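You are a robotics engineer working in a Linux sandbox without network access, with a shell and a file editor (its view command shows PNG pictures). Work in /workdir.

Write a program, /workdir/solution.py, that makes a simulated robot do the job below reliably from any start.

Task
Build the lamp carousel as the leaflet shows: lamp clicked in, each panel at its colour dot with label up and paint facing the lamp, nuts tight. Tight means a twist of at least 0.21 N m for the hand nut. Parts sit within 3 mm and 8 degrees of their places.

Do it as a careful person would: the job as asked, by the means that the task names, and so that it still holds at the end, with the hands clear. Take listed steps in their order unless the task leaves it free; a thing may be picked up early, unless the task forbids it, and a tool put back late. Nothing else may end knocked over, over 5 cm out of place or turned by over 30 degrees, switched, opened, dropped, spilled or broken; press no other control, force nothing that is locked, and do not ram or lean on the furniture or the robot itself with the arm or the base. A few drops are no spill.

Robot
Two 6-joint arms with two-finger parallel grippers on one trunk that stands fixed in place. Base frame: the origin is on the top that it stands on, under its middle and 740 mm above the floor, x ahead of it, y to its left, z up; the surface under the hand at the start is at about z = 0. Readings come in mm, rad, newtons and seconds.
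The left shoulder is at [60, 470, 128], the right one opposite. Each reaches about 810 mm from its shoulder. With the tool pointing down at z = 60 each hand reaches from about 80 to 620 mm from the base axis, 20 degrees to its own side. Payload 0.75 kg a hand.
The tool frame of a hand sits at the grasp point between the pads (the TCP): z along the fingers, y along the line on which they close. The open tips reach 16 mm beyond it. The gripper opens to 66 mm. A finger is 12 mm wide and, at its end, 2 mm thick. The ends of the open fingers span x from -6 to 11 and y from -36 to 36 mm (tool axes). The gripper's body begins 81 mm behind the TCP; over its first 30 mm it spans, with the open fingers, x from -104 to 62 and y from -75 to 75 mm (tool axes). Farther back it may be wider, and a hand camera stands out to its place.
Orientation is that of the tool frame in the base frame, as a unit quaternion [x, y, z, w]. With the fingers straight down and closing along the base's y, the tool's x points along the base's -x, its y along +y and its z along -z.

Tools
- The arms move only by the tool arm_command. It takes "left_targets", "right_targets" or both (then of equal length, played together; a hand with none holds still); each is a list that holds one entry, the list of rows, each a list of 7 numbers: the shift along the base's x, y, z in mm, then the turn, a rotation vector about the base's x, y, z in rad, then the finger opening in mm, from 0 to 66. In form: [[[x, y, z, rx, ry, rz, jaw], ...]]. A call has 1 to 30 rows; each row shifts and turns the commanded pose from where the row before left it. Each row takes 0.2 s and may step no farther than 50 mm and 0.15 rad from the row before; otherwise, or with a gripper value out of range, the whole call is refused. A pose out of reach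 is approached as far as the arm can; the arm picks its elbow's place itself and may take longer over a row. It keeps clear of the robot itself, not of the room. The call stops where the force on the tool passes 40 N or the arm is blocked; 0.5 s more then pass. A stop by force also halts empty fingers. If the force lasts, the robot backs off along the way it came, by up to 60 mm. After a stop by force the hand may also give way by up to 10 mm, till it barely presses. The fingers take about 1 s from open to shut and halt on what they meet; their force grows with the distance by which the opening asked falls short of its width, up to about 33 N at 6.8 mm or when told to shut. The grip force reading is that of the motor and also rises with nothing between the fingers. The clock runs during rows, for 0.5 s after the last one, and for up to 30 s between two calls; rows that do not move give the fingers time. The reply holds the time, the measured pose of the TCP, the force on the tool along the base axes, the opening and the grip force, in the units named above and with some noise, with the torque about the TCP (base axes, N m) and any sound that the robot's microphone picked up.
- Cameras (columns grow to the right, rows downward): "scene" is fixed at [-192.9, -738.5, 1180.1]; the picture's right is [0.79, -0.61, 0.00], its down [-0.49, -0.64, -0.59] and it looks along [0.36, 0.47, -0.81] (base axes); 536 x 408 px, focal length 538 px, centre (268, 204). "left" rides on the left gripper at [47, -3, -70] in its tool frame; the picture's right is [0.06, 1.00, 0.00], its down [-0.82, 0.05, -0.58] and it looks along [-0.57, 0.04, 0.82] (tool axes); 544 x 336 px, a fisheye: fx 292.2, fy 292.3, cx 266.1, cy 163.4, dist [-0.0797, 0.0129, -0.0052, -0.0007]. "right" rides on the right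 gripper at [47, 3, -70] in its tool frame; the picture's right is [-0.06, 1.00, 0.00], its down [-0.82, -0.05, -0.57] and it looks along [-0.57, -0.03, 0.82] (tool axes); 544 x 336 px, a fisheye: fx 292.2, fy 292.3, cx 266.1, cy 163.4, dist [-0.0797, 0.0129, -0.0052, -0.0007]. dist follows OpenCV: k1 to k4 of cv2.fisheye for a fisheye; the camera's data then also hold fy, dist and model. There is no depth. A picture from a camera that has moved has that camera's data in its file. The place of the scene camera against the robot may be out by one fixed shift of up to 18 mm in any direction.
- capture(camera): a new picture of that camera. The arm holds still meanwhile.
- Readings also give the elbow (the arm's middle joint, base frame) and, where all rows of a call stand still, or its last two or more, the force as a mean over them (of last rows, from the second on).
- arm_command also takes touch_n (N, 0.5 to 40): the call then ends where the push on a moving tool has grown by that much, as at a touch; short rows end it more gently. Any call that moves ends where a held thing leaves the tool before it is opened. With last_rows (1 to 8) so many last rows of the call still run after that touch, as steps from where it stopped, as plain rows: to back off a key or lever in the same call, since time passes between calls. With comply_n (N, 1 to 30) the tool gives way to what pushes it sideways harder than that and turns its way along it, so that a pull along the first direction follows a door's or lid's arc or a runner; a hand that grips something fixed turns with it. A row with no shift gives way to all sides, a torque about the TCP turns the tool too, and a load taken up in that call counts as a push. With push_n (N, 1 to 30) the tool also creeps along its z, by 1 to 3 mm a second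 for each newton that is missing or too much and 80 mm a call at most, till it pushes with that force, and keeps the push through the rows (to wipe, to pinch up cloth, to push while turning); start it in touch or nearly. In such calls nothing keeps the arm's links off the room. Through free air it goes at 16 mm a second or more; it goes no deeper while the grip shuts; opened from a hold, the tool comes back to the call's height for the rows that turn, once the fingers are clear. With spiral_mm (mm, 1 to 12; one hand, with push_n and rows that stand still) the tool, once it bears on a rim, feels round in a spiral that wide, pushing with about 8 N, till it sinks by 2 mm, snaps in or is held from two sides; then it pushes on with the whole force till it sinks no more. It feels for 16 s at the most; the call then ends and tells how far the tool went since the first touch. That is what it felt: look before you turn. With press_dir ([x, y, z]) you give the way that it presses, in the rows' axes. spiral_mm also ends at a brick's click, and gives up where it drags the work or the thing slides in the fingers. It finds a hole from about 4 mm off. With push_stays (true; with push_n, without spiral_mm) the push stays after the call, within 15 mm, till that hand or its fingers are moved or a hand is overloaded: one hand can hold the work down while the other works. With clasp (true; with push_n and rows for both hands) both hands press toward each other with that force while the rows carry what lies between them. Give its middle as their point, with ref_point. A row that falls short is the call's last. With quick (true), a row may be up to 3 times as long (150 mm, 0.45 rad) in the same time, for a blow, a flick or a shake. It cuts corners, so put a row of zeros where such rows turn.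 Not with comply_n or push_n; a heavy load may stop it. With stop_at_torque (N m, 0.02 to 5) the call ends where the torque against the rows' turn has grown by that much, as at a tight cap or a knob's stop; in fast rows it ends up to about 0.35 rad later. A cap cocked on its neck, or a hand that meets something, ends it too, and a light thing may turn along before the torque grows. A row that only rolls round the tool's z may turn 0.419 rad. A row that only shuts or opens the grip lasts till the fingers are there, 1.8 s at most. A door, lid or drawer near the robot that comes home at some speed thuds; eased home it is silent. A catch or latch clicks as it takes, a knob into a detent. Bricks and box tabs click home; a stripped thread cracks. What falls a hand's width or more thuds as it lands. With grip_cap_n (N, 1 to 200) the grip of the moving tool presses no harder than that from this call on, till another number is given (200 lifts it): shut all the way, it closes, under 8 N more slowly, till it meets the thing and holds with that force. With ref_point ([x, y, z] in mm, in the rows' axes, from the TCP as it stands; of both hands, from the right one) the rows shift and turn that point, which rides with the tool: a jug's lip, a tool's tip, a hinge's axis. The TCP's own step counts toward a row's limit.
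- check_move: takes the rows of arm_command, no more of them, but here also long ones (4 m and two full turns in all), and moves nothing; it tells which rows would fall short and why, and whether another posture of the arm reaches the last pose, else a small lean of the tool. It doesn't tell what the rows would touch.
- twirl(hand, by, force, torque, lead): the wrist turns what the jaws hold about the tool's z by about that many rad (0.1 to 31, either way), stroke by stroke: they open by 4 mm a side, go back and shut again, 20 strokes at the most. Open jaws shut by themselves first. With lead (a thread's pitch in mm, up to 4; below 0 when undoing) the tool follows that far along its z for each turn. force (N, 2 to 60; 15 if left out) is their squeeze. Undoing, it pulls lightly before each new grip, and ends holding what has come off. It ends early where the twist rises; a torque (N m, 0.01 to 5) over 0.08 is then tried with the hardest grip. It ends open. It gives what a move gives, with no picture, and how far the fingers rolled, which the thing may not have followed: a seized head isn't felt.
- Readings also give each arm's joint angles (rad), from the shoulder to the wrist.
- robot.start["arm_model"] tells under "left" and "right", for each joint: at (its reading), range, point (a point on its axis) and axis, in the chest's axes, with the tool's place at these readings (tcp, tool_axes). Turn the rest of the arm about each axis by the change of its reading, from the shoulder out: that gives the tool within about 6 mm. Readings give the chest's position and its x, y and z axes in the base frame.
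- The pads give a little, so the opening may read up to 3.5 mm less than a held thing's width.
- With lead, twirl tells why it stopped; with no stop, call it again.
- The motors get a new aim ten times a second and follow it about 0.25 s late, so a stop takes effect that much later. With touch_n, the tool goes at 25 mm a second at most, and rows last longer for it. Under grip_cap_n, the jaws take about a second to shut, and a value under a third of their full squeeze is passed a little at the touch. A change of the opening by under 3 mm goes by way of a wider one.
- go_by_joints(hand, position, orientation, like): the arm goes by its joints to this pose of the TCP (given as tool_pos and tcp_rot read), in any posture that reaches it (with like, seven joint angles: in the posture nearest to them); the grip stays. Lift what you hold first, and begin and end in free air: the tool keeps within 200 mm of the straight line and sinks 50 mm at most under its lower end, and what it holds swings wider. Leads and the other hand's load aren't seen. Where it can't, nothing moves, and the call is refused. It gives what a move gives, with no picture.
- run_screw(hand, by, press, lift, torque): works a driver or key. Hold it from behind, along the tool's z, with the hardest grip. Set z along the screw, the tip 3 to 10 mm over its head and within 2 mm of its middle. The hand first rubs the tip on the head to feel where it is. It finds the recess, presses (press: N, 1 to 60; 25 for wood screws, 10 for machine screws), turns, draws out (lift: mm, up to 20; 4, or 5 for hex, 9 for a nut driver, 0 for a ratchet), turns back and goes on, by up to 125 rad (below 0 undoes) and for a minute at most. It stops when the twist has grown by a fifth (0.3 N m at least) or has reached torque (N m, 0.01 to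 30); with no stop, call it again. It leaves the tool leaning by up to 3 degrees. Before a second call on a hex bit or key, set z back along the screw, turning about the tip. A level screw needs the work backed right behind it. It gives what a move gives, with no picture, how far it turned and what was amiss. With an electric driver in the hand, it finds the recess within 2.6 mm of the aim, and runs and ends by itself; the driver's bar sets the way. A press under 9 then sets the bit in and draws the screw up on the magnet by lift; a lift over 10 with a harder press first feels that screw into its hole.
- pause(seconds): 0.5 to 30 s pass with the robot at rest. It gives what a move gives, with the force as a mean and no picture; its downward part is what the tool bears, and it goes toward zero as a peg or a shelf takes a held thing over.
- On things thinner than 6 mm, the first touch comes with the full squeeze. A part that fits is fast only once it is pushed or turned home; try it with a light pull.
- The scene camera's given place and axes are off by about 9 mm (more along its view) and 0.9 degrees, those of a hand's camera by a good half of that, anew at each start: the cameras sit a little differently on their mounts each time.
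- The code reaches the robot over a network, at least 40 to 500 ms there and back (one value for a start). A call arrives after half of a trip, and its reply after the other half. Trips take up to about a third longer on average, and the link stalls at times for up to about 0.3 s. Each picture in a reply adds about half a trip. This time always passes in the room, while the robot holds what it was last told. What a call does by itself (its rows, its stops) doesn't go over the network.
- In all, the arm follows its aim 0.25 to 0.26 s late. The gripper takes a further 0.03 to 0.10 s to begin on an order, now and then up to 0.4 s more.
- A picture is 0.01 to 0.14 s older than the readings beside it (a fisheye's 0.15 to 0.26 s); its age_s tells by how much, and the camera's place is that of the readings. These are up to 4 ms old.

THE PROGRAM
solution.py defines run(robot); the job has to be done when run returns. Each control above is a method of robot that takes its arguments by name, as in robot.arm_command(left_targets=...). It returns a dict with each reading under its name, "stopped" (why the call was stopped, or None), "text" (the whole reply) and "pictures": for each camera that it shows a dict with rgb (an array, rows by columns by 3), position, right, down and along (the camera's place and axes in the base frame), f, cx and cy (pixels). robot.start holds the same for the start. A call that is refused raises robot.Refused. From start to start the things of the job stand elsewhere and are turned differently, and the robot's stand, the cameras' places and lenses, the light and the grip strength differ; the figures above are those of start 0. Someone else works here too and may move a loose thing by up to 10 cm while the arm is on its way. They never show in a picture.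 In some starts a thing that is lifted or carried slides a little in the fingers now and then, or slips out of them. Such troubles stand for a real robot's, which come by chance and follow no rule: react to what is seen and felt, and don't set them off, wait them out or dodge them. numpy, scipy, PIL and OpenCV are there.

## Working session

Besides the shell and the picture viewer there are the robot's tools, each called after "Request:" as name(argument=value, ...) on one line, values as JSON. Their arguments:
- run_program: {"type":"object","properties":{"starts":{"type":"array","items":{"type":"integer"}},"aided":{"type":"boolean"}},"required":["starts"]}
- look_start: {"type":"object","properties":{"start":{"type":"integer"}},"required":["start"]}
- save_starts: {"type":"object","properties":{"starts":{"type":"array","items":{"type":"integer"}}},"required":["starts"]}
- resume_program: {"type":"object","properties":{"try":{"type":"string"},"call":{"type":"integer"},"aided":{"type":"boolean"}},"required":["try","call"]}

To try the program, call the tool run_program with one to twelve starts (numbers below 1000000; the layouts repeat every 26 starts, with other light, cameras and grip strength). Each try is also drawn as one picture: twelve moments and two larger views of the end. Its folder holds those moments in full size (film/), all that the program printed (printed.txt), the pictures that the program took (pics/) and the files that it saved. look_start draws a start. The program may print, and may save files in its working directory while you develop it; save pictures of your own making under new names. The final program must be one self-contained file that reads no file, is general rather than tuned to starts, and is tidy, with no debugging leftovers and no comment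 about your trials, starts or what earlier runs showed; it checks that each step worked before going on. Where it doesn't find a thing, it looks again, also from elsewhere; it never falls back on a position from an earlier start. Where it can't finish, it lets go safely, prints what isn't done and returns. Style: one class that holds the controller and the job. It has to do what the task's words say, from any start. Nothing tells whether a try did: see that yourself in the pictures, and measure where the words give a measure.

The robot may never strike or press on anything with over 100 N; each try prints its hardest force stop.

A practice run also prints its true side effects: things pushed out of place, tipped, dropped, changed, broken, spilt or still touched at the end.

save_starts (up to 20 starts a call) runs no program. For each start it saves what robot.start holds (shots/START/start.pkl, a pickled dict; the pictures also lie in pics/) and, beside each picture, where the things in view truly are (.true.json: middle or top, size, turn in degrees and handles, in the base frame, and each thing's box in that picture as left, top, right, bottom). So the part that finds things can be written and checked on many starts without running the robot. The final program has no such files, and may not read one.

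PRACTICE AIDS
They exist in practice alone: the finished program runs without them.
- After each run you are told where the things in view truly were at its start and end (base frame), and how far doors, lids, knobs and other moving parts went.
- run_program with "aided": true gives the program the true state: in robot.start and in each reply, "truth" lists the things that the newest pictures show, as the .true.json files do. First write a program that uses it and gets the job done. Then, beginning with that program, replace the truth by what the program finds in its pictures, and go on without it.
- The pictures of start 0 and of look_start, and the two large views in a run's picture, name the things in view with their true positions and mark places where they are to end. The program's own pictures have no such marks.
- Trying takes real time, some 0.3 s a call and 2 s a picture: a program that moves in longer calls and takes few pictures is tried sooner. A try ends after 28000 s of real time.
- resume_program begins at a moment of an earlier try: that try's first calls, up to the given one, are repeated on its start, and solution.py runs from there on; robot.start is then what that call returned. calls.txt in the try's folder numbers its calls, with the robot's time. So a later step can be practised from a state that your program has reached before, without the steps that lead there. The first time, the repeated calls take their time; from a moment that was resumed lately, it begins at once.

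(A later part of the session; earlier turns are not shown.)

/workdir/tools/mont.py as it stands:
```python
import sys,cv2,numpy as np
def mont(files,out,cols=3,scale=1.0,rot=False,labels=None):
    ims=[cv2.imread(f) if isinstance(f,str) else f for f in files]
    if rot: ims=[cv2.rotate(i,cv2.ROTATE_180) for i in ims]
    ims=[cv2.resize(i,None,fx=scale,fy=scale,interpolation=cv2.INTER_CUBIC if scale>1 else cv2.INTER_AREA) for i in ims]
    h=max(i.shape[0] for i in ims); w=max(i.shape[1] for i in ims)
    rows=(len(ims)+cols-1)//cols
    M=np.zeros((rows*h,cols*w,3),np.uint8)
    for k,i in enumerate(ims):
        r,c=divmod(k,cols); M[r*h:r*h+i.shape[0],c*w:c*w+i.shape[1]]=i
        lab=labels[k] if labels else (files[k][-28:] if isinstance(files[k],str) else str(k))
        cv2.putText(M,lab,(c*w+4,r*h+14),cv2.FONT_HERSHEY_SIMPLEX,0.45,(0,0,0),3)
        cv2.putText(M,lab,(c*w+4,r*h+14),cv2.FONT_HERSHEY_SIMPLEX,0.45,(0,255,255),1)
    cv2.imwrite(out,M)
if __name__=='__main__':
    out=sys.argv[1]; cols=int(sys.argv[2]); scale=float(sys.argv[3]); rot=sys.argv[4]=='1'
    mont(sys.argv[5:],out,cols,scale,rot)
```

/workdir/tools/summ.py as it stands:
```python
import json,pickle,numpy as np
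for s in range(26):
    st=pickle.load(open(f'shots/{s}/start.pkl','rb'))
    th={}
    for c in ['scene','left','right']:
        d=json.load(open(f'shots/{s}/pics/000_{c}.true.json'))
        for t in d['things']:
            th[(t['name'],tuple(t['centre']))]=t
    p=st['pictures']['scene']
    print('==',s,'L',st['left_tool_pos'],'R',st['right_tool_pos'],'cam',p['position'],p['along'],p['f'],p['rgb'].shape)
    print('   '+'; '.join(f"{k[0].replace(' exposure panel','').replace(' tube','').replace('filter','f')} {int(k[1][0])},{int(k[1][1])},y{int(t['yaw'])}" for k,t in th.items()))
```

```bash
cd /workdir && ls start0 start0/pics shots/0 shots/0/pics pics | head -60 && cat shots/0/pics/000_scene.true.json | head -c 6000; python3 tools/summ.py
```

```text
pics:

shots/0:
pics
start.pkl

shots/0/pics:
000_left.json
000_left.png
000_left.true.json
000_right.json
000_right.png
000_right.true.json
000_scene.json
000_scene.png
000_scene.true.json

start0:
pics

start0/pics:
000_left.json
000_left.png
000_right.json
000_right.png
000_scene.json
000_scene.png
{"time_s": 0.0, "things": [{"name": "carousel base", "centre": [191.0, -5.0, 77.0], "size": [216.0, 216.0, 153.0], "yaw": -92.0, "tilt": 0, "foot_top_z": [0.0, 153.0], "box": [171, 150, 257, 247]}, {"name": "red exposure panel", "centre": [89.0, 270.0, 68.0], "size": [50.0, 3.0, 120.0], "yaw": -57.0, "tilt": 2, "foot_top_z": [8.0, 128.0], "box": [113, 134, 138, 164]}, {"name": "yellow exposure panel", "centre": [-9.0, 280.0, 68.0], "size": [50.0, 3.0, 120.0], "yaw": -57.0, "tilt": 2, "foot_top_z": [8.0, 128.0], "box": [77, 148, 105, 178]}, {"name": "blue exposure panel", "centre": [59.0, 176.0, 68.0], "size": [50.0, 3.0, 120.0], "yaw": -57.0, "tilt": 2, "foot_top_z": [8.0, 128.0], "box": [119, 161, 145, 191]}, {"name":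 "orange exposure panel", "centre": [123.0, 218.0, 68.0], "size": [50.0, 3.0, 120.0], "yaw": -57.0, "tilt": 2, "foot_top_z": [8.0, 128.0], "box": [134, 140, 158, 170]}, {"name": "green exposure panel", "centre": [29.0, 230.0, 68.0], "size": [50.0, 3.0, 120.0], "yaw": -57.0, "tilt": 2, "foot_top_z": [8.0, 128.0], "box": [99, 152, 125, 185]}, {"name": "purple exposure panel", "centre": [55.0, 321.0, 68.0], "size": [50.0, 3.0, 120.0], "yaw": -57.0, "tilt": 2, "foot_top_z": [8.0, 128.0], "box": [92, 128, 118, 158]}, {"name": "narrow filter tube", "centre": [191.0, -347.0, 57.0], "size": [30.0, 30.0, 114.0], "yaw": 87.0, "tilt": 0, "foot_top_z": [0.0, 114.0]}, {"name": "wide filter tube", "centre": [349.0, -95.0, 57.0], "size": [47.0, 47.0, 114.0], "yaw": -73.0, "tilt": 0, "foot_top_z": [0.0, 114.0], "box": [275, 173, 294, 213]}, {"name": "filter lid", "centre": [183.0, -244.0, 9.0], "size": [50.0, 50.0, 17.0], "yaw": 173.0, "tilt": 0, "foot_top_z": [0.0, 17.0], "box": [257, 268, 277, 286]}, {"name": "spacer tube", "centre": [267.0, -244.0, 67.0], "size": [14.0, 14.0, 122.0], "yaw": -81.0, "tilt": 0, "foot_top_z": [6.0, 128.0]}, {"name": "spacer tube", "centre": [275.0, -296.0, 67.0], "size": [14.0, 14.0, 122.0], "yaw": -81.0, "tilt": 0, "foot_top_z": [6.0, 128.0]}, {"name": "spacer tube", "centre": [283.0, -347.0, 67.0], "size": [14.0, 14.0, 122.0], "yaw": -81.0, "tilt": 0, "foot_top_z": [6.0, 128.0], "box": [324, 259, 335, 289]}, {"name": "top ring", "centre": [323.0, 326.0, 17.0], "size": [208.0, 208.0, 6.0], "yaw": -100.0, "tilt": 0, "foot_top_z": [14.0, 20.0], "box": [156, 91, 226, 142]}, {"name": "xenon lamp", "centre": [259.0, -193.0, 69.0], "size": [14.0, 14.0, 126.0], "yaw": -81.0, "tilt": 0, "foot_top_z": [6.0, 132.0], "box": [277, 219, 283, 247]}, {"name": "hand nut",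 "centre": [-44.0, -100.0, 8.0], "size": [28.0, 28.0, 16.0], "yaw": 111.0, "tilt": 0, "foot_top_z": [0.0, 16.0], "box": [149, 279, 161, 291]}]}== 0 L [394.4, 471.1, 201.6] R [289.2, -303.1, 334.6] cam [-192.9 -738.5 1180.1] [ 0.3612  0.4673 -0.807 ] 538.4 (408, 536, 3)
   carousel base 191,-5,y-92; red 89,270,y-57; yellow -9,280,y-57; blue 59,176,y-57; orange 123,218,y-57; green 29,230,y-57; purple 55,321,y-57; narrow f 191,-347,y87; wide f 349,-95,y-73; f lid 183,-244,y173; spacer 267,-244,y-81; spacer 275,-296,y-81; spacer 283,-347,y-81; top ring 323,326,y-100; xenon lamp 259,-193,y-81; hand nut -44,-100,y111
== 1 L [287.5, -5.6, 214.7] R [256.2, -331.3, 349.0] cam [ -268.8 -1398.7  1035.3] [ 0.4195  0.7341 -0.534 ] 560.5 (408, 536, 3)
   carousel base 290,-11,y-91; red 229,256,y-129; yellow 208,352,y-129; blue 131,255,y-129; orange 190,207,y-129; green 173,301,y-129; purple 268,304,y-129; narrow f 263,-201,y-64; wide f 251,-349,y-101; f lid 487,-387,y-151; spacer 351,-251,y-88; spacer 353,-303,y-88; spacer 355,-355,y-88; top ring 465,264,y-90; xenon lamp 350,-199,y-88; hand nut 80,-122,y-7
== 2 L [287.4, -1.5, 213.9] R [359.5, -391.3, 305.7] cam [ -11.3 -493.4  889.9] [ 0.3129  0.4576 -0.8322] 349.8 (408, 536, 3)
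   carousel base 249,-23,y-90; red 201,270,y-88; yellow 123,330,y-88; blue 127,206,y-88; orange 203,208,y-88; green 129,268,y-88; purple 199,332,y-88; narrow f 336,-173,y106; wide f 407,-88,y-145; f lid 279,-283,y179; spacer 425,-251,y-80; spacer 434,-303,y-80; spacer 443,-354,y-80; top ring 416,347,y-102; xenon lamp 416,-200,y-80; hand nut 163,-186,y-154
== 3 L [395.3, 467.9, 251.6] R [339.4, -364.2, 258.9] cam [-142.2 1161.1  500.8] [ 0.389  -0.8666 -0.3127] 560.5 (408, 536, 3)
   carousel base 270,-21,y-91; red 227,266,y-100; yellow 163,340,y-100; orange 216,205,y-100; green 156,279,y-100; purple 237,327,y-100; narrow f 423,-118,y-43; wide f 306,-277,y88; f lid 225,-426,y-52; spacer 388,-235,y-92; spacer 387,-287,y-92; spacer 385,-339,y-92; top ring 427,294,y-94; xenon lamp 390,-183,y-92; hand nut 103,-131,y21; hand nut 66,-242,y174
== 4 L [349.8, 41.8, 214.7] R [285.3, -306.3, 331.7] cam [-210.4 1051.7  898.3] [ 0.3383 -0.7563 -0.5599] 539.1 (408, 536, 3)
   carousel base 284,-12,y-87; red 300,245,y-85; yellow 219,300,y-85; blue 230,176,y-85; orange 305,183,y-85; green 228,238,y-85; purple 295,306,y-85; narrow f 503,-396,y52; wide f 19,-104,y-175; f lid 264,-417,y-137; spacer 343,-226,y-96; spacer 338,-278,y-96; spacer 333,-330,y-96; top ring 486,298,y-85; xenon lamp 349,-175,y-96; hand nut 251,-166,y15
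== 5 L [395.9, 469.3, 258.6] R [371.1, -318.0, 264.9] cam [-261.7 1100.9  887.8] [ 0.3607 -0.7528 -0.5506] 560.5 (408, 536, 3)
   carousel base 267,-5,y-90; red 216,214,y-111; yellow 167,299,y-111; blue 123,184,y-111; orange 194,156,y-111; green 149,240,y-111; purple 238,272,y-111; narrow f 281,-237,y-72; wide f 38,-105,y124; f lid 441,-241,y1; spacer 361,-256,y-90; spacer 361,-308,y-90; spacer 362,-360,y-90; top ring 436,313,y-85; xenon lamp 360,-204,y-90; hand nut 120,-131,y179
== 6 L [287.3, 14.9, 215.7] R [269.7, -230.2, 319.0] cam [ -83.3 -752.6  479.1] [ 0.4825  0.7776 -0.4032] 445.4 (408, 536, 3)
   carousel base 237,39,y-2; red 168,277,y-80; yellow 83,326,y-80; blue 104,203,y-80; orange 179,216,y-80; green 97,265,y-80; purple 158,338,y-80; narrow f 395,-88,y103; wide f 225,-281,y172; f lid 397,-224,y74; spacer 301,-186,y-88; spacer 302,-238,y-88; spacer 304,-290,y-88; top ring 415,366,y-94; xenon lamp 299,-134,y-88; hand nut 159,-114,y127
== 7 L [286.8, 17.4, 216.2] R [352.2, -345.2, 277.0] cam [-73.3  11.  629.9] [ 0.5467  0.0693 -0.8345] 209.4 (408, 536, 3)
   carousel base 210,-27,y-92; red 200,256,y-104; yellow 142,335,y-104; blue 112,215,y-104; orange 185,196,y-104; green 131,274,y-104; purple 216,316,y-104; narrow f 221,-192,y15; wide f 413,-41,y135; f lid 462,-350,y148; spacer 370,-229,y-90; spacer 370,-281,y-90; spacer 370,-333,y-90; top ring 404,282,y-94; xenon lamp 370,-177,y-90; hand nut 293,-255,y-115
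== 8 L [349.0, 44.9, 215.6] R [390.8, -359.7, 218.4] cam [ -423.3 -1198.3  1235.6] [ 0.4363  0.6289 -0.6436] 560.5 (408, 536, 3)
   carousel base 261,-25,y0; red 267,302,y-71; yellow 175,336,y-71; blue 215,219,y-71; orange 287,243,y-71; green 199,279,y-71; purple 247,361,y-71; narrow f 452,55,y78; wide f 55,-111,y53; f lid 442,-104,y51; spacer 365,-272,y-104; spacer 353,-322,y-104; spacer 340,-373,y-104; top ring 485,308,y-83; xenon lamp 378,-221,y-104; hand nut 126,-199,y-13
== 9 L [395.2, 471.8, 234.4] R [309.3, -477.4, 241.2] cam [-83.7 594.1 797.5] [ 0.4406 -0.5716 -0.6922] 438.9 (408, 536, 3)
   carousel base 254,-12,y-88; red 189,237,y-106; yellow 133,318,y-106; blue 99,198,y-106; orange 172,178,y-106; green 120,257,y-106; purple 206,297,y-106; narrow f 409,115,y67; wide f 375,-427,y-77; f lid 86,-262,y36; spacer 398,-241,y-64; spacer 420,-288,y-64; spacer 443,-335,y-64; top ring 448,298,y-90; xenon lamp 375,-194,y-64; hand nut 233,-197,y-114
== 10 L [287.3, 2.0, 214.5] R [422.4, -346.1, 217.5] cam [  25.  -676.5  774.6] [ 0.3335  0.6028 -0.7249] 375.0 (408, 536, 3)
   carousel base 285,0,y-90; red 210,282,y-68; yellow 116,311,y-68; blue 162,196,y-68; orange 233,225,y-68; green 143,255,y-68; purple 186,339,y-68; narrow f 458,-107,y-32; wide f 278,-231,y157; f lid 297,-370,y-53; spacer 423,-257,y-111; spacer 404,-306,y-111; spacer 386,-354,y-111; top ring 435,285,y-89; xenon lamp 441,-208,y-111; hand nut 257,-155,y-57
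== 11 L [350.2, 35.4, 214.4] R [294.8, -297.1, 345.0] cam [-241.9  776.5  491.5] [ 0.4668 -0.7911 -0.3952] 428.0 (408, 536, 3)
   carousel base 215,34,y-90; red 226,272,y-96; yellow 157,342,y-96; blue 144,218,y-96; orange 220,210,y-96; green 154,280,y-96; purple 232,334,y-96; narrow f 410,-396,y149; wide f 65,-229,y-25; f lid 301,-424,y19; spacer 285,-190,y-75; spacer 299,-240,y-75; spacer 312,-290,y-75; top ring 418,351,y-91; xenon lamp 272,-140,y-75; hand nut 167,-172,y178
== 12 L [287.7, 6.0, 215.1] R [379.9, -439.7, 299.3] cam [-278.2 1103.4 1253.5] [ 0.3956 -0.6398 -0.6589] 560.5 (408, 536, 3)
   carousel base 285,0,y-90; red 266,246,y-98; yellow 200,319,y-98; blue 182,196,y-98; orange 257,185,y-98; green 195,257,y-98; purple 275,307,y-98; narrow f 194,-384,y154; wide f 428,-340,y-15; f lid 447,-57,y132; spacer 335,-210,y-82; spacer 342,-261,y-82; spacer 349,-313,y-82; top ring 505,280,y-103; xenon lamp 328,-158,y-82; hand nut 201,-196,y-120
== 13 L [324.0, 139.4, 215.9] R [317.6, -154.3, 216.4] cam [ -228.4 -1138.1  1319.6] [ 0.3533  0.6161 -0.704 ] 560.5 (408, 536, 3)
   carousel base 284,42,y-88; red 199,315,y-65; yellow 104,339,y-65; blue 157,227,y-65; orange 225,259,y-65; green 134,285,y-65; purple 172,371,y-65; narrow f 273,-315,y42; wide f 446,-17,y-163; f lid 318,-388,y-50; spacer 434,-170,y-104; spacer 421,-220,y-104; spacer 408,-271,y-104; top ring 425,336,y-94; xenon lamp 447,-120,y-104; hand nut 82,-77,y93
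== 14 L [287.5, -7.0, 214.9] R [331.4, -399.3, 256.1] cam [ -273.3 -1141.9   575.1] [ 0.5001  0.7769 -0.3825] 560.5 (408, 536, 3)
   carousel base 287,-61,y-86; red 213,221,y-60; yellow 116,237,y-60; blue 178,130,y-60; orange 244,167,y-60; green 150,185,y-60; purple 182,275,y-60; narrow f 258,-503,y-62; wide f 470,-444,y-123; f lid 179,-299,y-10; spacer 387,-271,y-86; spacer 391,-323,y-86; spacer 395,-375,y-86; top ring 439,222,y-80; xenon lamp 384,-219,y-86; hand nut 102,-166,y-23
== 15 L [394.6, 470.4, 202.2] R [283.2, -309.0, 343.4] cam [  -36.5 -1297.6   404.3] [ 0.3906  0.898  -0.2026] 560.5 (408, 536, 3)
   carousel base 346,-65,y172; red 295,198,y-96; yellow 226,267,y-96; blue 213,144,y-96; orange 289,136,y-96; green 224,205,y-96; purple 301,259,y-96; narrow f 221,-449,y-77; wide f 248,-379,y96; f lid 444,-342,y32; spacer 335,-332,y-76; spacer 347,-382,y-76; spacer 359,-433,y-76; top ring 496,228,y-95; xenon lamp 323,-281,y-76; hand nut 258,-234,y83
== 16 L [287.5, -3.9, 214.7] R [343.0, -368.7, 309.0] cam [ -393.1 -1329.4  1197.8] [ 0.431   0.6799 -0.5933] 560.5 (408, 536, 3)
   carousel base 322,-15,y-83; red 271,290,y-91; yellow 197,354,y-91; blue 194,230,y-91; orange 270,228,y-91; green 199,292,y-91; purple 273,352,y-91; narrow f 161,-5,y-157; wide f 61,-286,y-83; f lid 390,-418,y85; spacer 370,-229,y-90; spacer 370,-281,y-90; spacer 370,-333,y-90; top ring 469,299,y-110; xenon lamp 370,-177,y-90; hand nut 157,-129,y173
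== 17 L [350.7, 30.8, 214.3] R [351.2, -356.3, 295.0] cam [ -48.1 -432.  1067.7] [ 0.3229  0.3233 -0.8895] 412.0 (408, 536, 3)
   carousel base 304,-8,y-91; red 265,242,y-68; yellow 171,271,y-68; blue 217,156,y-68; orange 288,184,y-68; green 198,215,y-68; purple 241,299,y-68; narrow f 147,-71,y73; wide f 31,-197,y-42; f lid 165,-222,y-63; spacer 387,-236,y-93; spacer 384,-288,y-93; spacer 381,-339,y-93; top ring 478,291,y-92; xenon lamp 390,-184,y-93; hand nut 280,-193,y121
== 18 L [288.1, -4.8, 214.5] R [322.7, -321.3, 312.3] cam [ -424.2 -1343.   1135.4] [ 0.4576  0.6928 -0.5574] 560.5 (408, 536, 3)
   carousel base 281,-7,y-87; red 275,272,y-101; yellow 212,348,y-101; blue 189,226,y-101; orange 263,211,y-101; green 204,286,y-101; purple 287,333,y-101; narrow f 259,-168,y-73; wide f 140,-353,y-88; f lid 442,-331,y-163; spacer 348,-234,y-84; spacer 353,-286,y-84; spacer 358,-338,y-84; top ring 477,280,y-89; xenon lamp 343,-183,y-84; hand nut 94,-187,y69
== 19 L [287.6, -0.8, 214.6] R [373.6, -351.0, 292.3] cam [ -472.8 -2053.4   977.1] [ 0.3903  0.8455 -0.3644] 560.5 (408, 536, 3)
   carousel base 268,-12,y-94; red 218,250,y-90; yellow 142,312,y-90; blue 141,188,y-90; orange 217,188,y-90; green 146,250,y-90; purple 218,312,y-90; narrow f 484,-446,y37; wide f 95,-324,y179; f lid 331,-194,y-64; spacer 428,-240,y-91; spacer 427,-292,y-91; spacer 426,-344,y-91; top ring 438,272,y-87; xenon lamp 429,-188,y-91; hand nut 260,-181,y-149
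== 20 L [350.9, 32.7, 215.0] R [324.0, -314.9, 269.2] cam [-597.8 1296.1  769.2] [ 0.5332 -0.758  -0.3756] 560.5 (408, 536, 3)
   carousel base 322,-19,y-86; red 287,283,y-80; yellow 202,331,y-80; blue 223,209,y-80; orange 298,222,y-80; green 216,271,y-80; purple 277,344,y-80; narrow f -6,-270,y-57; wide f 267,-292,y-151; f lid 133,-74,y30; spacer 398,-260,y-101; spacer 388,-311,y-101; spacer 378,-362,y-101; top ring 494,295,y-109; xenon lamp 408,-209,y-101; hand nut 207,-188,y109
== 21 L [287.3, 3.7, 214.4] R [385.7, -379.2, 261.0] cam [ 65.  840.2 427.2] [ 0.3188 -0.8801 -0.3519] 480.6 (408, 536, 3)
   carousel base 285,0,y-90; red 253,253,y-82; yellow 170,305,y-82; blue 186,182,y-82; orange 261,192,y-82; green 182,244,y-82; purple 245,315,y-82; narrow f 439,-84,y126; wide f 232,-297,y166; f lid 361,-439,y81; spacer 387,-244,y-70; spacer 405,-293,y-70; spacer 423,-342,y-70; top ring 451,279,y-89; xenon lamp 369,-196,y-70; hand nut 86,-54,y-165
== 22 L [395.1, 469.8, 202.8] R [394.4, -469.6, 202.2] cam [-619.8 1180.7 1102.9] [ 0.4942 -0.6783 -0.5437] 560.5 (408, 536, 3)
   carousel base 263,-20,y88; red 174,292,y-58; yellow 77,305,y-58; blue 142,199,y-58; orange 207,240,y-58; green 113,254,y-58; narrow f 385,-186,y-101; wide f 183,-403,y68; f lid 395,-339,y175; spacer 294,-274,y-90; spacer 294,-326,y-90; spacer 294,-378,y-90; top ring 467,277,y-99; xenon lamp 294,-222,y-90; hand nut 206,-226,y97; hand nut -21,-327,y-133
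== 23 L [287.3, 6.0, 214.6] R [315.9, -274.5, 299.8] cam [ -494.2 -1045.2  1133.4] [ 0.533   0.5754 -0.6203] 560.5 (408, 536, 3)
   carousel base 249,-20,y-86; red 236,273,y-95; yellow 166,341,y-95; blue 155,218,y-95; orange 231,211,y-95; green 165,279,y-95; purple 242,334,y-95; narrow f 444,-347,y150; wide f 453,-97,y65; f lid 86,-190,y-109; spacer 368,-236,y-86; spacer 372,-288,y-86; spacer 376,-340,y-86; top ring 447,316,y-91; xenon lamp 364,-184,y-86; hand nut 226,-177,y-64
== 24 L [395.5, 468.8, 250.7] R [275.0, -417.3, 258.4] cam [-6.000e-01  6.092e+02  7.860e+02] [ 0.3897 -0.6555 -0.6468] 495.4 (408, 536, 3)
   carousel base 285,-100,y-90; red 276,156,y-100; yellow 212,230,y-100; blue 191,108,y-100; orange 266,95,y-100; green 205,168,y-100; purple 287,217,y-100; narrow f 231,-534,y9; wide f 445,-229,y-79; f lid 444,-339,y-18; spacer 332,-340,y-87; spacer 335,-392,y-87; spacer 338,-443,y-87; top ring 470,220,y-108; xenon lamp 330,-288,y-87; hand nut 116,-246,y-129
== 25 L [341.2, 90.4, 247.7] R [308.2, -170.9, 241.9] cam [ -367.9 -1422.8   819.6] [ 0.4408  0.7927 -0.421 ] 560.5 (408, 536, 3)
   carousel base 308,32,y90; red 229,298,y-73; yellow 138,336,y-73; blue 174,217,y-73; orange 247,239,y-73; green 160,278,y-73; purple 211,358,y-73; narrow f 83,60,y116; wide f 171,-191,y-90; f lid 384,-132,y-130; spacer 268,-186,y-84; spacer 274,-238,y-84; spacer 280,-290,y-84; top ring 428,341,y-95; xenon lamp 263,-134,y-84; hand nut 163,-43,y157
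```

View /workdir/start0/pics/000_scene.png

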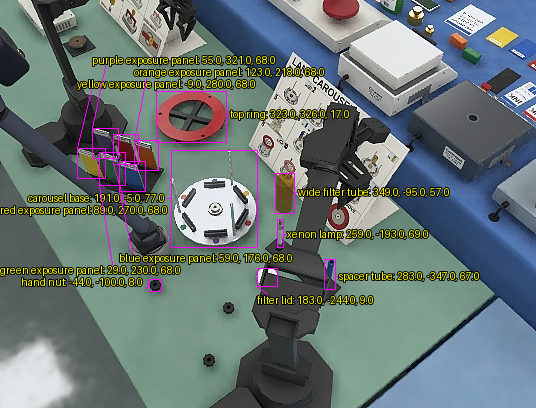

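```bash
cd /workdir && ls runs/006_start10/pics | grep png | tr '\n' ' '; python3 tools/mont.py tmp/m.png 2 1.5 1 runs/006_start10/pics/0{54,58,63,68}_right.png 2>&1 | tail -1
```

```text
000_left.png 000_right.png 000_scene.png 002_left.png 004_left.png 007_left.png 009_left.png 011_left.png 014_left.png 020_left.png 025_left.png 030_left.png 035_left.png 040_left.png 045_left.png 049_left.png 054_right.png 059_right.png 064_right.png 068_right.png 073_right.png 076_right.png 081_right.png 085_right.png 090_right.png 095_right.png 097_right.png 099_right.png 
```

```bash
cd /workdir && python3 tools/mont.py tmp/m.png 2 1.6 1 runs/006_start10/pics/0{54,59,64,68}_right.png && python3 tools/mont.py tmp/m2.png 2 1.6 1 runs/006_start10/pics/0{73,76,81,85,90,95}_right.png
```

```text
(no output)
```

View /workdir/tmp/m.png

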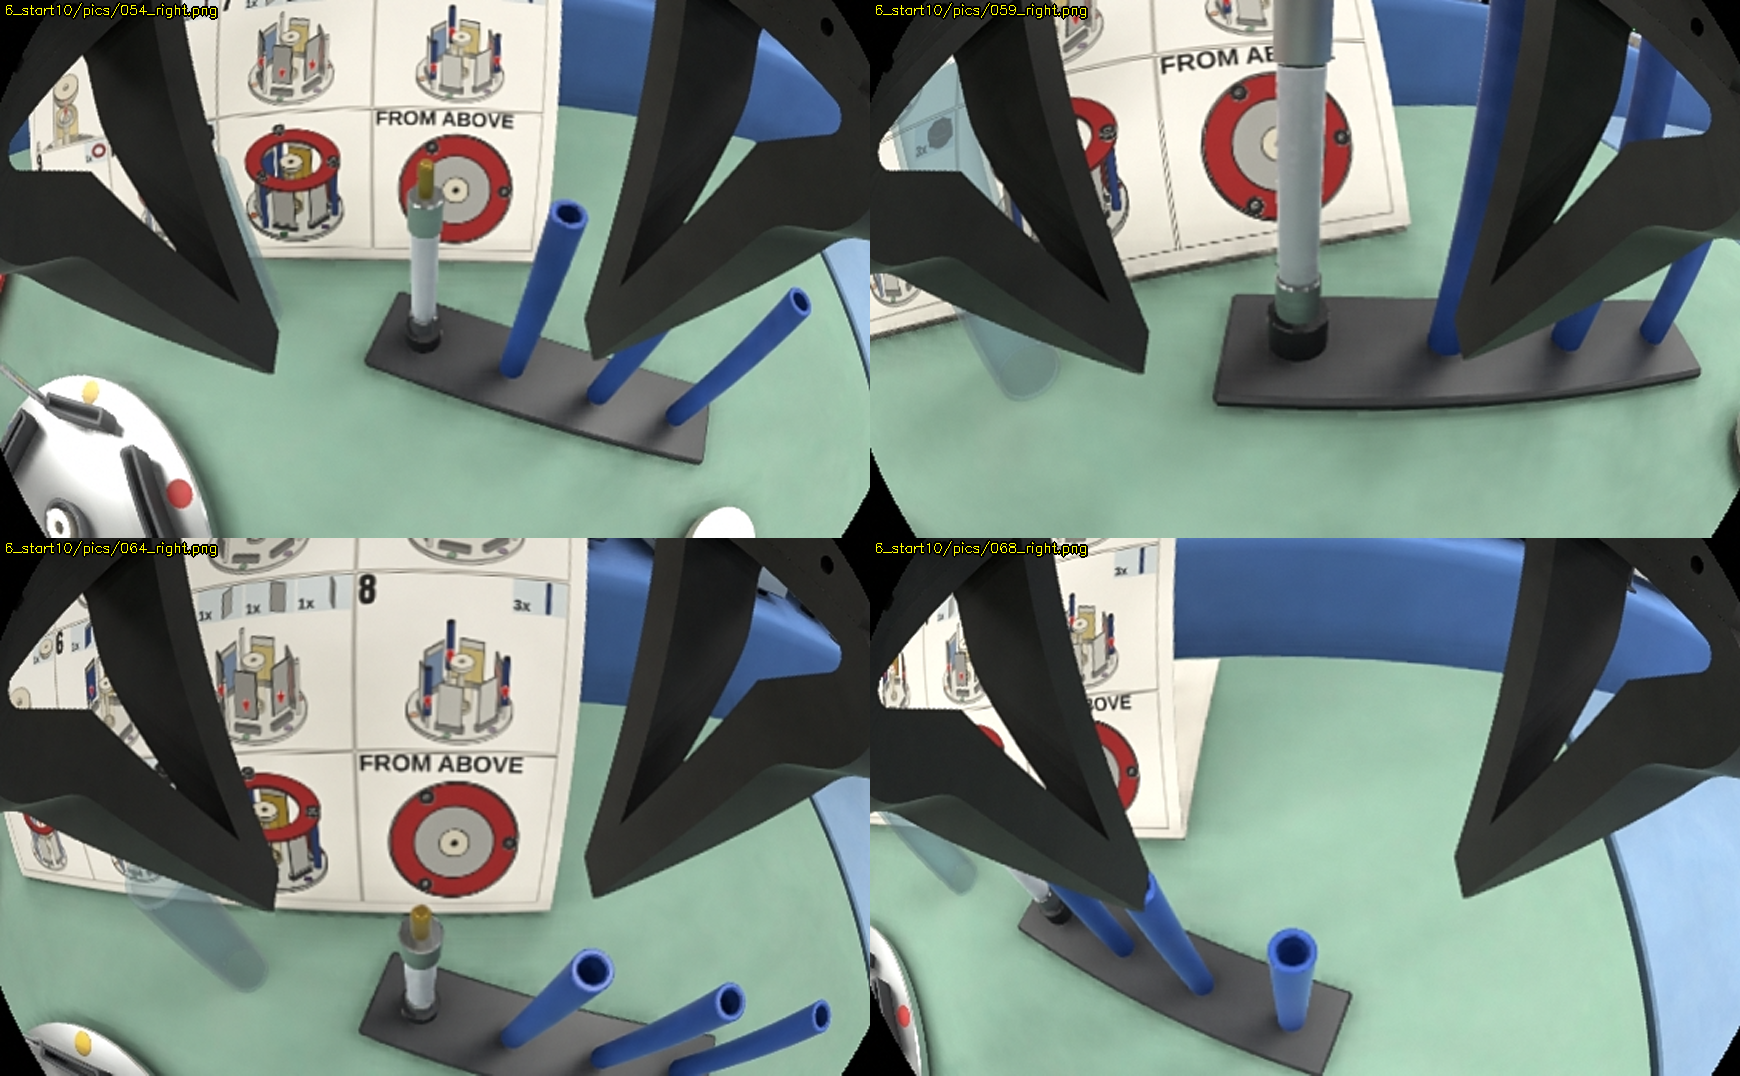

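View /workdir/tmp/m2.png

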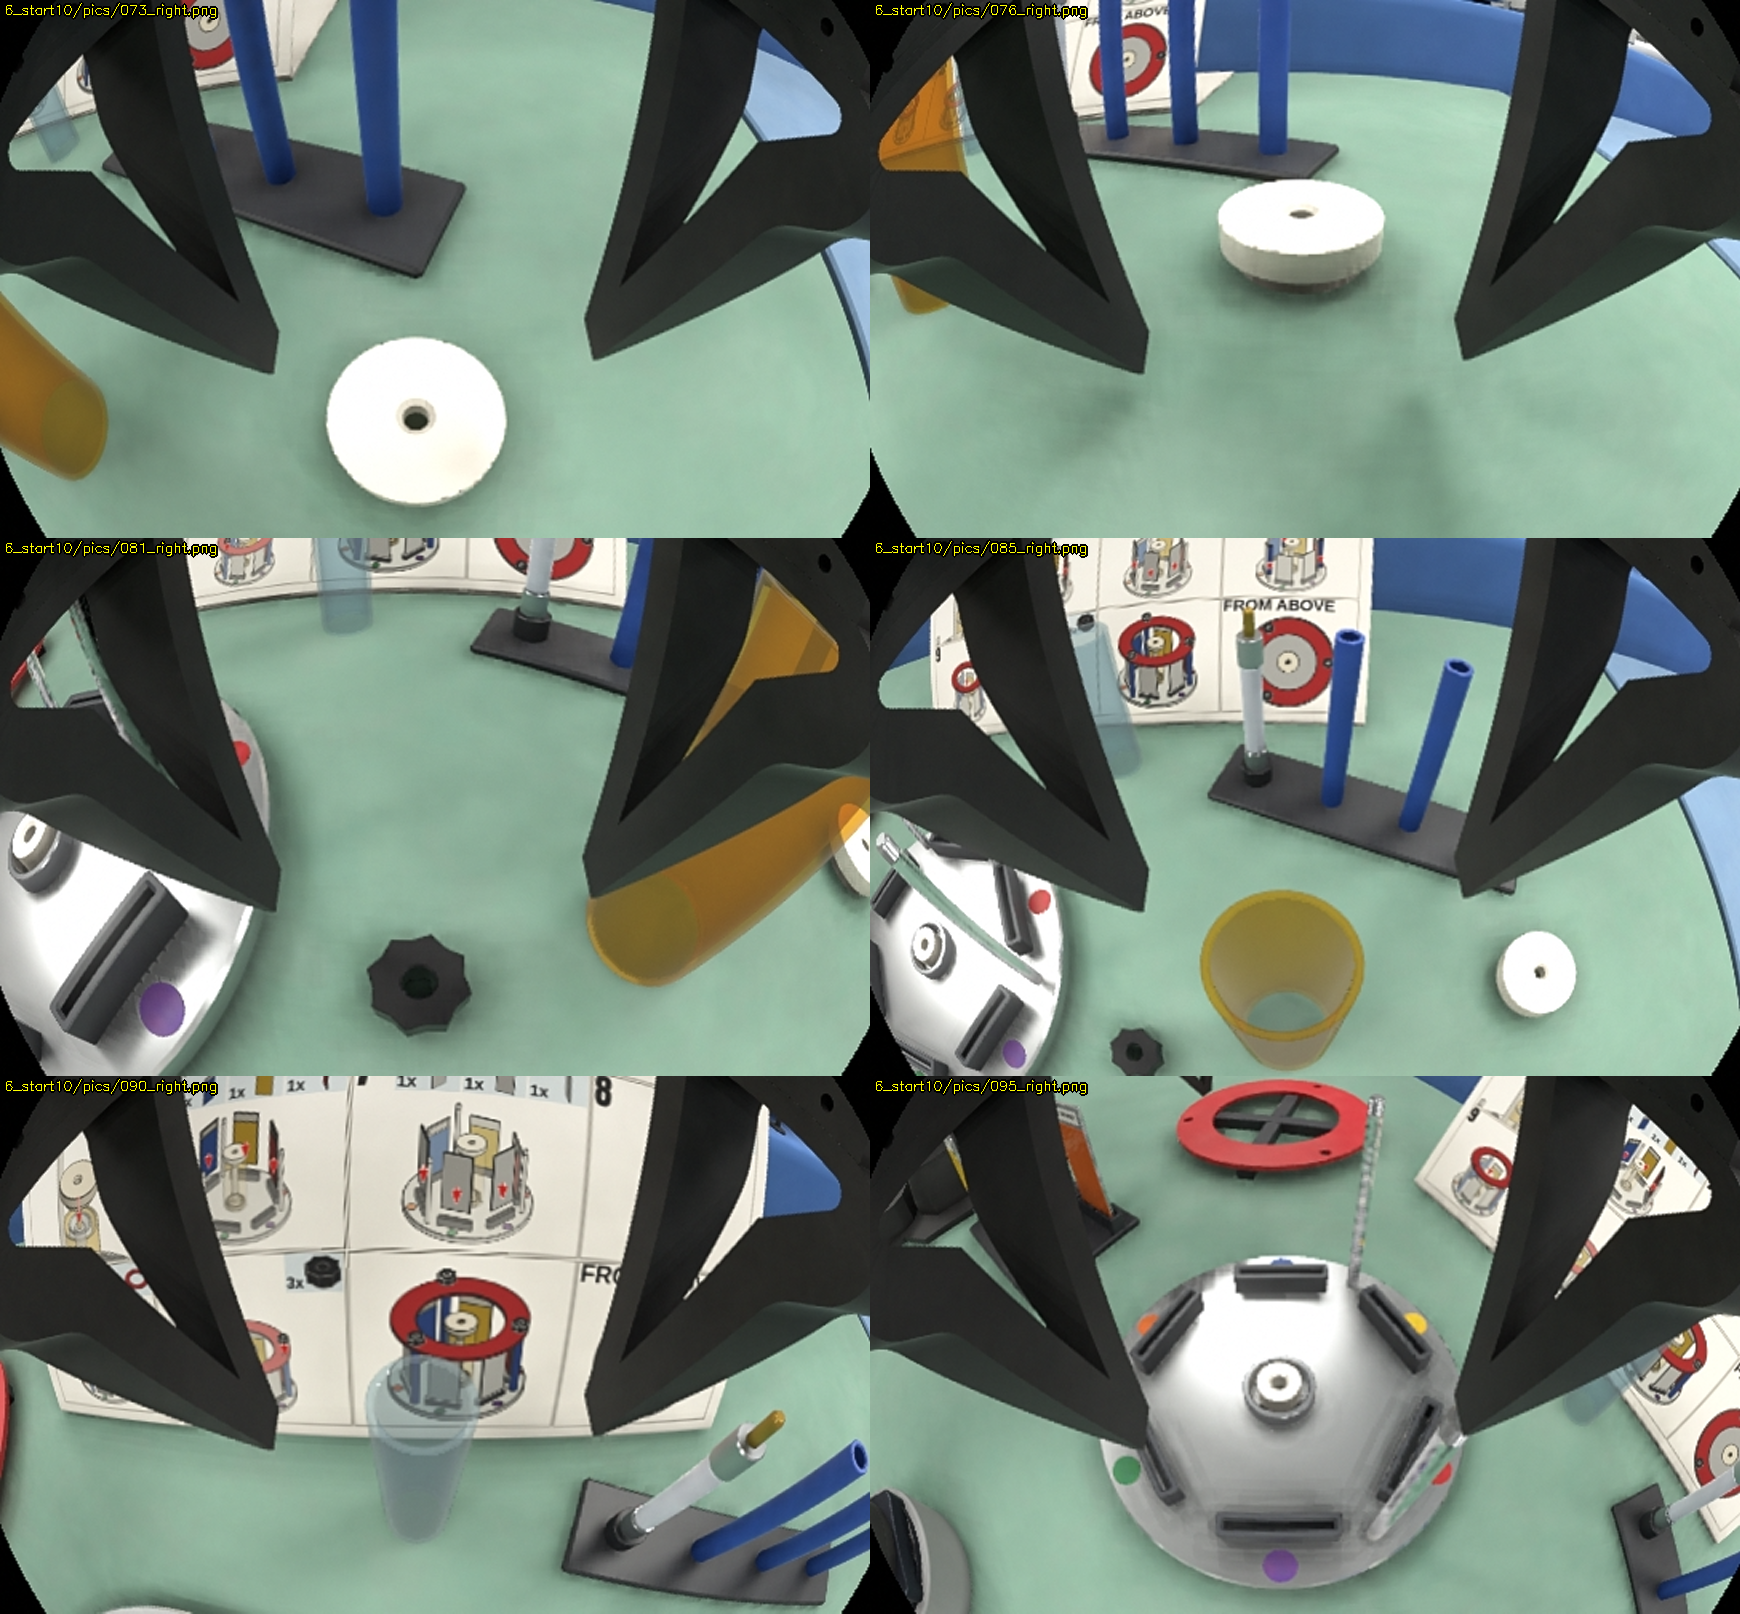

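```bash
cd /workdir && python3 tools/mont.py tmp/m.png 2 1.6 1 runs/006_start10/pics/0{20,25,30,35,40,45}_left.png; cat tmp/fing.py; cat tmp/model2.py
```

```text
import sys,os; os.environ['OMP_NUM_THREADS']='1'; sys.path.insert(0,'tools')
from geo import ray; from mont import mont; from ef import *
import pickle
np.set_printoptions(precision=2,suppress=True,linewidth=200)
L=np.array([1,0,0,0.])
groups=[]
def item(c,last,h):
    s=Shot(c); s.free[:]=True; Rt=Rot.from_quat(last[h+'_tcp_rot']).as_matrix()
    return s,Rt.T@s.R,Rt.T@(s.t-last[h+'_tool_pos']),last[h+'_width']
for st in (10,7,18):
    log=pickle.load(open(f'runs/007_start{st}/log.pkl','rb')); G={'left':[],'right':[]}
    for n,k,r in log:
        if n!='capture': last=r; continue
        h=k['camera']
        if abs(last[h+'_tool_pos'][1])>360 and last[h+'_width']>10: G[h].append(item(r['pictures'][h],last,h))
    groups+=[G['left'],G['right']]
for st in range(26):
    r=pickle.load(open(f'shots/{st}/start.pkl','rb'))
    for h in('left','right'):
        groups.append([item(r['pictures'][h],r,h)])
        if 0: c=r['pictures'][h]; print(st,h,groups[-1][0][2],groups[-1][0][1][:,2],c['f'],c['fy'],c['cx'],c['cy'],c['dist'],c['rgb'].shape)
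# A(x,y,z) B(x,y,z) C(x,y at z=-35) D(x,y at z=-25) B2(y)
g=np.array([-3.5,0,16, 6,0,16, -21,4, 20,21, 1.0])
def edges(g,w):
    es=[]
    for s in(-1,1):
        f=lambda x,y,z:np.array([x,s*(w/2+y),z])
        A,B,C,D=f(*g[:3]),f(*g[3:6]),f(g[6],g[7],-35),f(g[8],g[9],-40); B2=f(g[3],g[10],g[5])
        es+=[line(A,C,[-1,0,0],L,24,m=0.05),line(A,B,[0,0,1],L,8,m=0.2),line(B2,D,[1,s*0.3,0.3],L,20,m=0.06)]
    return cat(es)
X=[np.zeros(6) for _ in groups]
def pose(G,x): return rot(x[:3]/200)@G[0][1],G[0][2]+x[3:]
sg=np.array([1.2]*3+[4.5]*3)
for k,G in enumerate(groups):
    s,_,_,w=G[-1]; R,t=pose(G,X[k]); e=edges(g,w); uv,tt,n=geom(s,R,t,e)
    b=np.log(cv2.GaussianBlur(s.ch[...,0],(0,0),2.5)+10); a=np.arange(-12,12.1,1.5); T=np.stack(np.meshgrid(a,a,a),-1).reshape(-1,3); p=s.proj((e.P[None]-t-T[:,None])@R)
    v=lambda p:cv2.remap(b,p[...,0].astype('f'),p[...,1].astype('f'),cv2.INTER_LINEAR,borderMode=cv2.BORDER_REPLICATE)
    X[k][3:]=T[(v(p+3*n)-v(p-3*n)).sum(1).argmax()]
for reach in(8,8,6,6,4,3,2,2,2,2):
    N=len(g)+6*len(groups); H=np.zeros((N,N)); b=np.zeros(N); rr=[]
    H[2,2]+=1e4; b[2]+=1e4*(g[2]-16); H[:len(g),:len(g)]+=np.eye(len(g))*0.05
    for k,G in enumerate(groups):
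        sl=np.r_[0:len(g),len(g)+6*k:len(g)+6*k+6]; H[sl[-6:],sl[-6:]]+=1/sg**2; b[sl[-6:]]+=X[k]/sg**2
        for s,_,_,w in G:
            i,n,dd,wt=measure(s,*pose(G,X[k]),edges(g,w),reach)
            def f(v):
                R,t=pose(G,v[-6:]); return ((s.proj((edges(v,w).P[i]-t)@R)*n).sum(1)-dd)*wt
            v=np.r_[g,X[k]]; r=f(v); J=np.array([(f(v+0.01*e)-r)/0.01 for e in np.eye(len(v))]).T; ww=1/(1+(r/(reach/4))**2)/0.5**2
            H[np.ix_(sl,sl)]+=J.T@(J*ww[:,None]); b[sl]+=J.T@(r*ww); rr.append(np.median(abs(r)))
    x=-np.linalg.solve(H,b); g=g+x[:len(g)]; X=[a+y for a,y in zip(X,x[len(g):].reshape(-1,6))]
    print(g,np.median(rr),np.max(rr))
X=np.array(X); print(X[:6]); print(X.mean(0),X.std(0)); print(X[[6+20,6+21,6+14,6+15,6+36,6+37]])
mont([draw(G[j][0],*pose(G,X[k]),edges(g,G[j][3]),1.3) for k,j in((0,0),(1,1),(3,2),(9,0)) for G in [groups[k]]],'tmp/m.png',2)
import sys,os; os.environ['OMP_NUM_THREADS']='1'; sys.path.insert(0,'tools')
from kin import *; from ef import rot
from scipy.optimize import minimize
import pickle
np.set_printoptions(precision=2,suppress=True,linewidth=200)
D=pickle.load(open('tmp/poses.pkl','rb'))
def feats(d,prev):
    h=d['h']; q=d['q']; m=-1 if h=='left' else 1
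    R1=Rz(m*q[0]); R2=R1@Ry(q[1]); e=SH[h]+R2@[59.55,0,300]; R3=R2@Ry(q[2]); w=e+R3[:,2]*L2; R4=R3@Rz(m*q[3]); R5=R4@Ry(q[4]); Rt=R5@Rz(m*q[5]); z=Rt[:,2]
    A=np.array([m*R1[:,2],R1[:,1],R1[:,1],m*R3[:,2],R4[:,1],m*z]); P=np.array([SH[h],SH[h],e,w,w,w])
    pts=np.array([(SH[h]+e)/2,(e+w)/2,w+z*90+Rt@[-10,0,0]]); ms=np.array([0.8,0.9,0.9]); first=[0,0,1,2,2,2]
    tau=np.array([sum(np.cross(pts[k]-P[j],[0,0,-9.81*ms[k]])@A[j] for k in range(first[j],3)) for j in range(6)])/1000
    ref=d['t0']
    tw=lambda a,p:np.r_[np.cross(a,ref-p),a*200]/1000
    tr=lambda R:np.r_[R,np.zeros((3,3))]
    ro=lambda R,p:np.array([tw(a,p) for a in R.T]).T
    J=np.array([tw(A[j],P[j]) for j in range(6)]).T
    dq=np.tanh((q-prev)/0.01); tcp=w+z*L3
    F=dict(off123=J[:,:3],off456=J[:,3:],mt=tr(Rt),mr=ro(Rt,ref),shift=tr(np.eye(3)),wrot=ro(np.eye(3),SH[h]),
      l1=tr(R1),l2=tr(R2),l3=tr(R3),l4=tr(R4),l5=tr(R5),r1=ro(R1,SH[h]),r2=ro(R2,e),r3=ro(R3,w),r4=ro(R4,w),r5=ro(R5,w),
      sag23=(J*tau)[:,1:3],sag45=(J*tau)[:,3:5],bl45=(J*np.tanh(tau/0.03))[:,3:5],dir123=(J*dq)[:,:3],dir456=(J*dq)[:,3:],
      gain=J*(q-[1.1,.35,1.15,0,1.5,0]),sin=np.c_[J*np.sin(q),J*np.cos(q)],sin2=np.c_[J*np.sin(2*q),J*np.cos(2*q)])
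    nz=np.concatenate([ro(Rt,d['B']+[0,0,15])[:,:2],ro(Rt,d['B'])[:,2:],tr(np.eye(3)),J],1)
    return F,nz
sets=[]
for st in D:
  for h in('left','right'):
    S=[d for d in D[st] if d['h']==h]; prev=[ik(h,[300,380 if h=='left' else -380,250],np.diag([-1.,1,-1]))[0]]+[d['q'] for d in S]
    F=[feats(d,p) for d,p in zip(S,prev)]
    if st==7: print([(d['n'],round(d['res'],2)) for d in S])
    k=[i for i,d in enumerate(S) if d['res']<0.33]
    y=np.concatenate([np.r_[S[i]['t']-S[i]['t0'],200*Rot.from_matrix(S[i]['R']@S[i]['R0'].T).as_rotvec()] for i in k])
    K={n:(lambda X:X@X.T)(np.concatenate([F[i][0][n] for i in k])) for n in F[0][0]}
    from scipy.linalg import block_diag
    for n,sl in(('n_rot',slice(0,3)),('n_tr',slice(3,6)),('n_q123',slice(6,9)),('n_q456',slice(9,12))): K[n]=block_diag(*[F[i][1][:,sl]@F[i][1][:,sl].T for i in k])
    sets.append((y,K))
names=list(sets[0][1])
def nll(l):
    s=np.exp(2*l); tot=0; g=np.zeros(len(l))
    for y,K in sets:
        C=sum(a*K[n] for a,n in zip(s,names))+1e-4*np.eye(len(y)); Ci=np.linalg.inv(C); a=Ci@y
        tot+=0.5*y@a+0.5*np.linalg.slogdet(C)[1]; W=Ci-np.outer(a,a); g+=[s[j]*(W*K[n]).sum() for j,n in enumerate(names)]
    return tot,g
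r=minimize(nll,np.zeros(len(names))+0.5,jac=True,method='L-BFGS-B'); print(r.fun,{n:round(float(np.exp(v)),2) for n,v in zip(names,r.x)})
```

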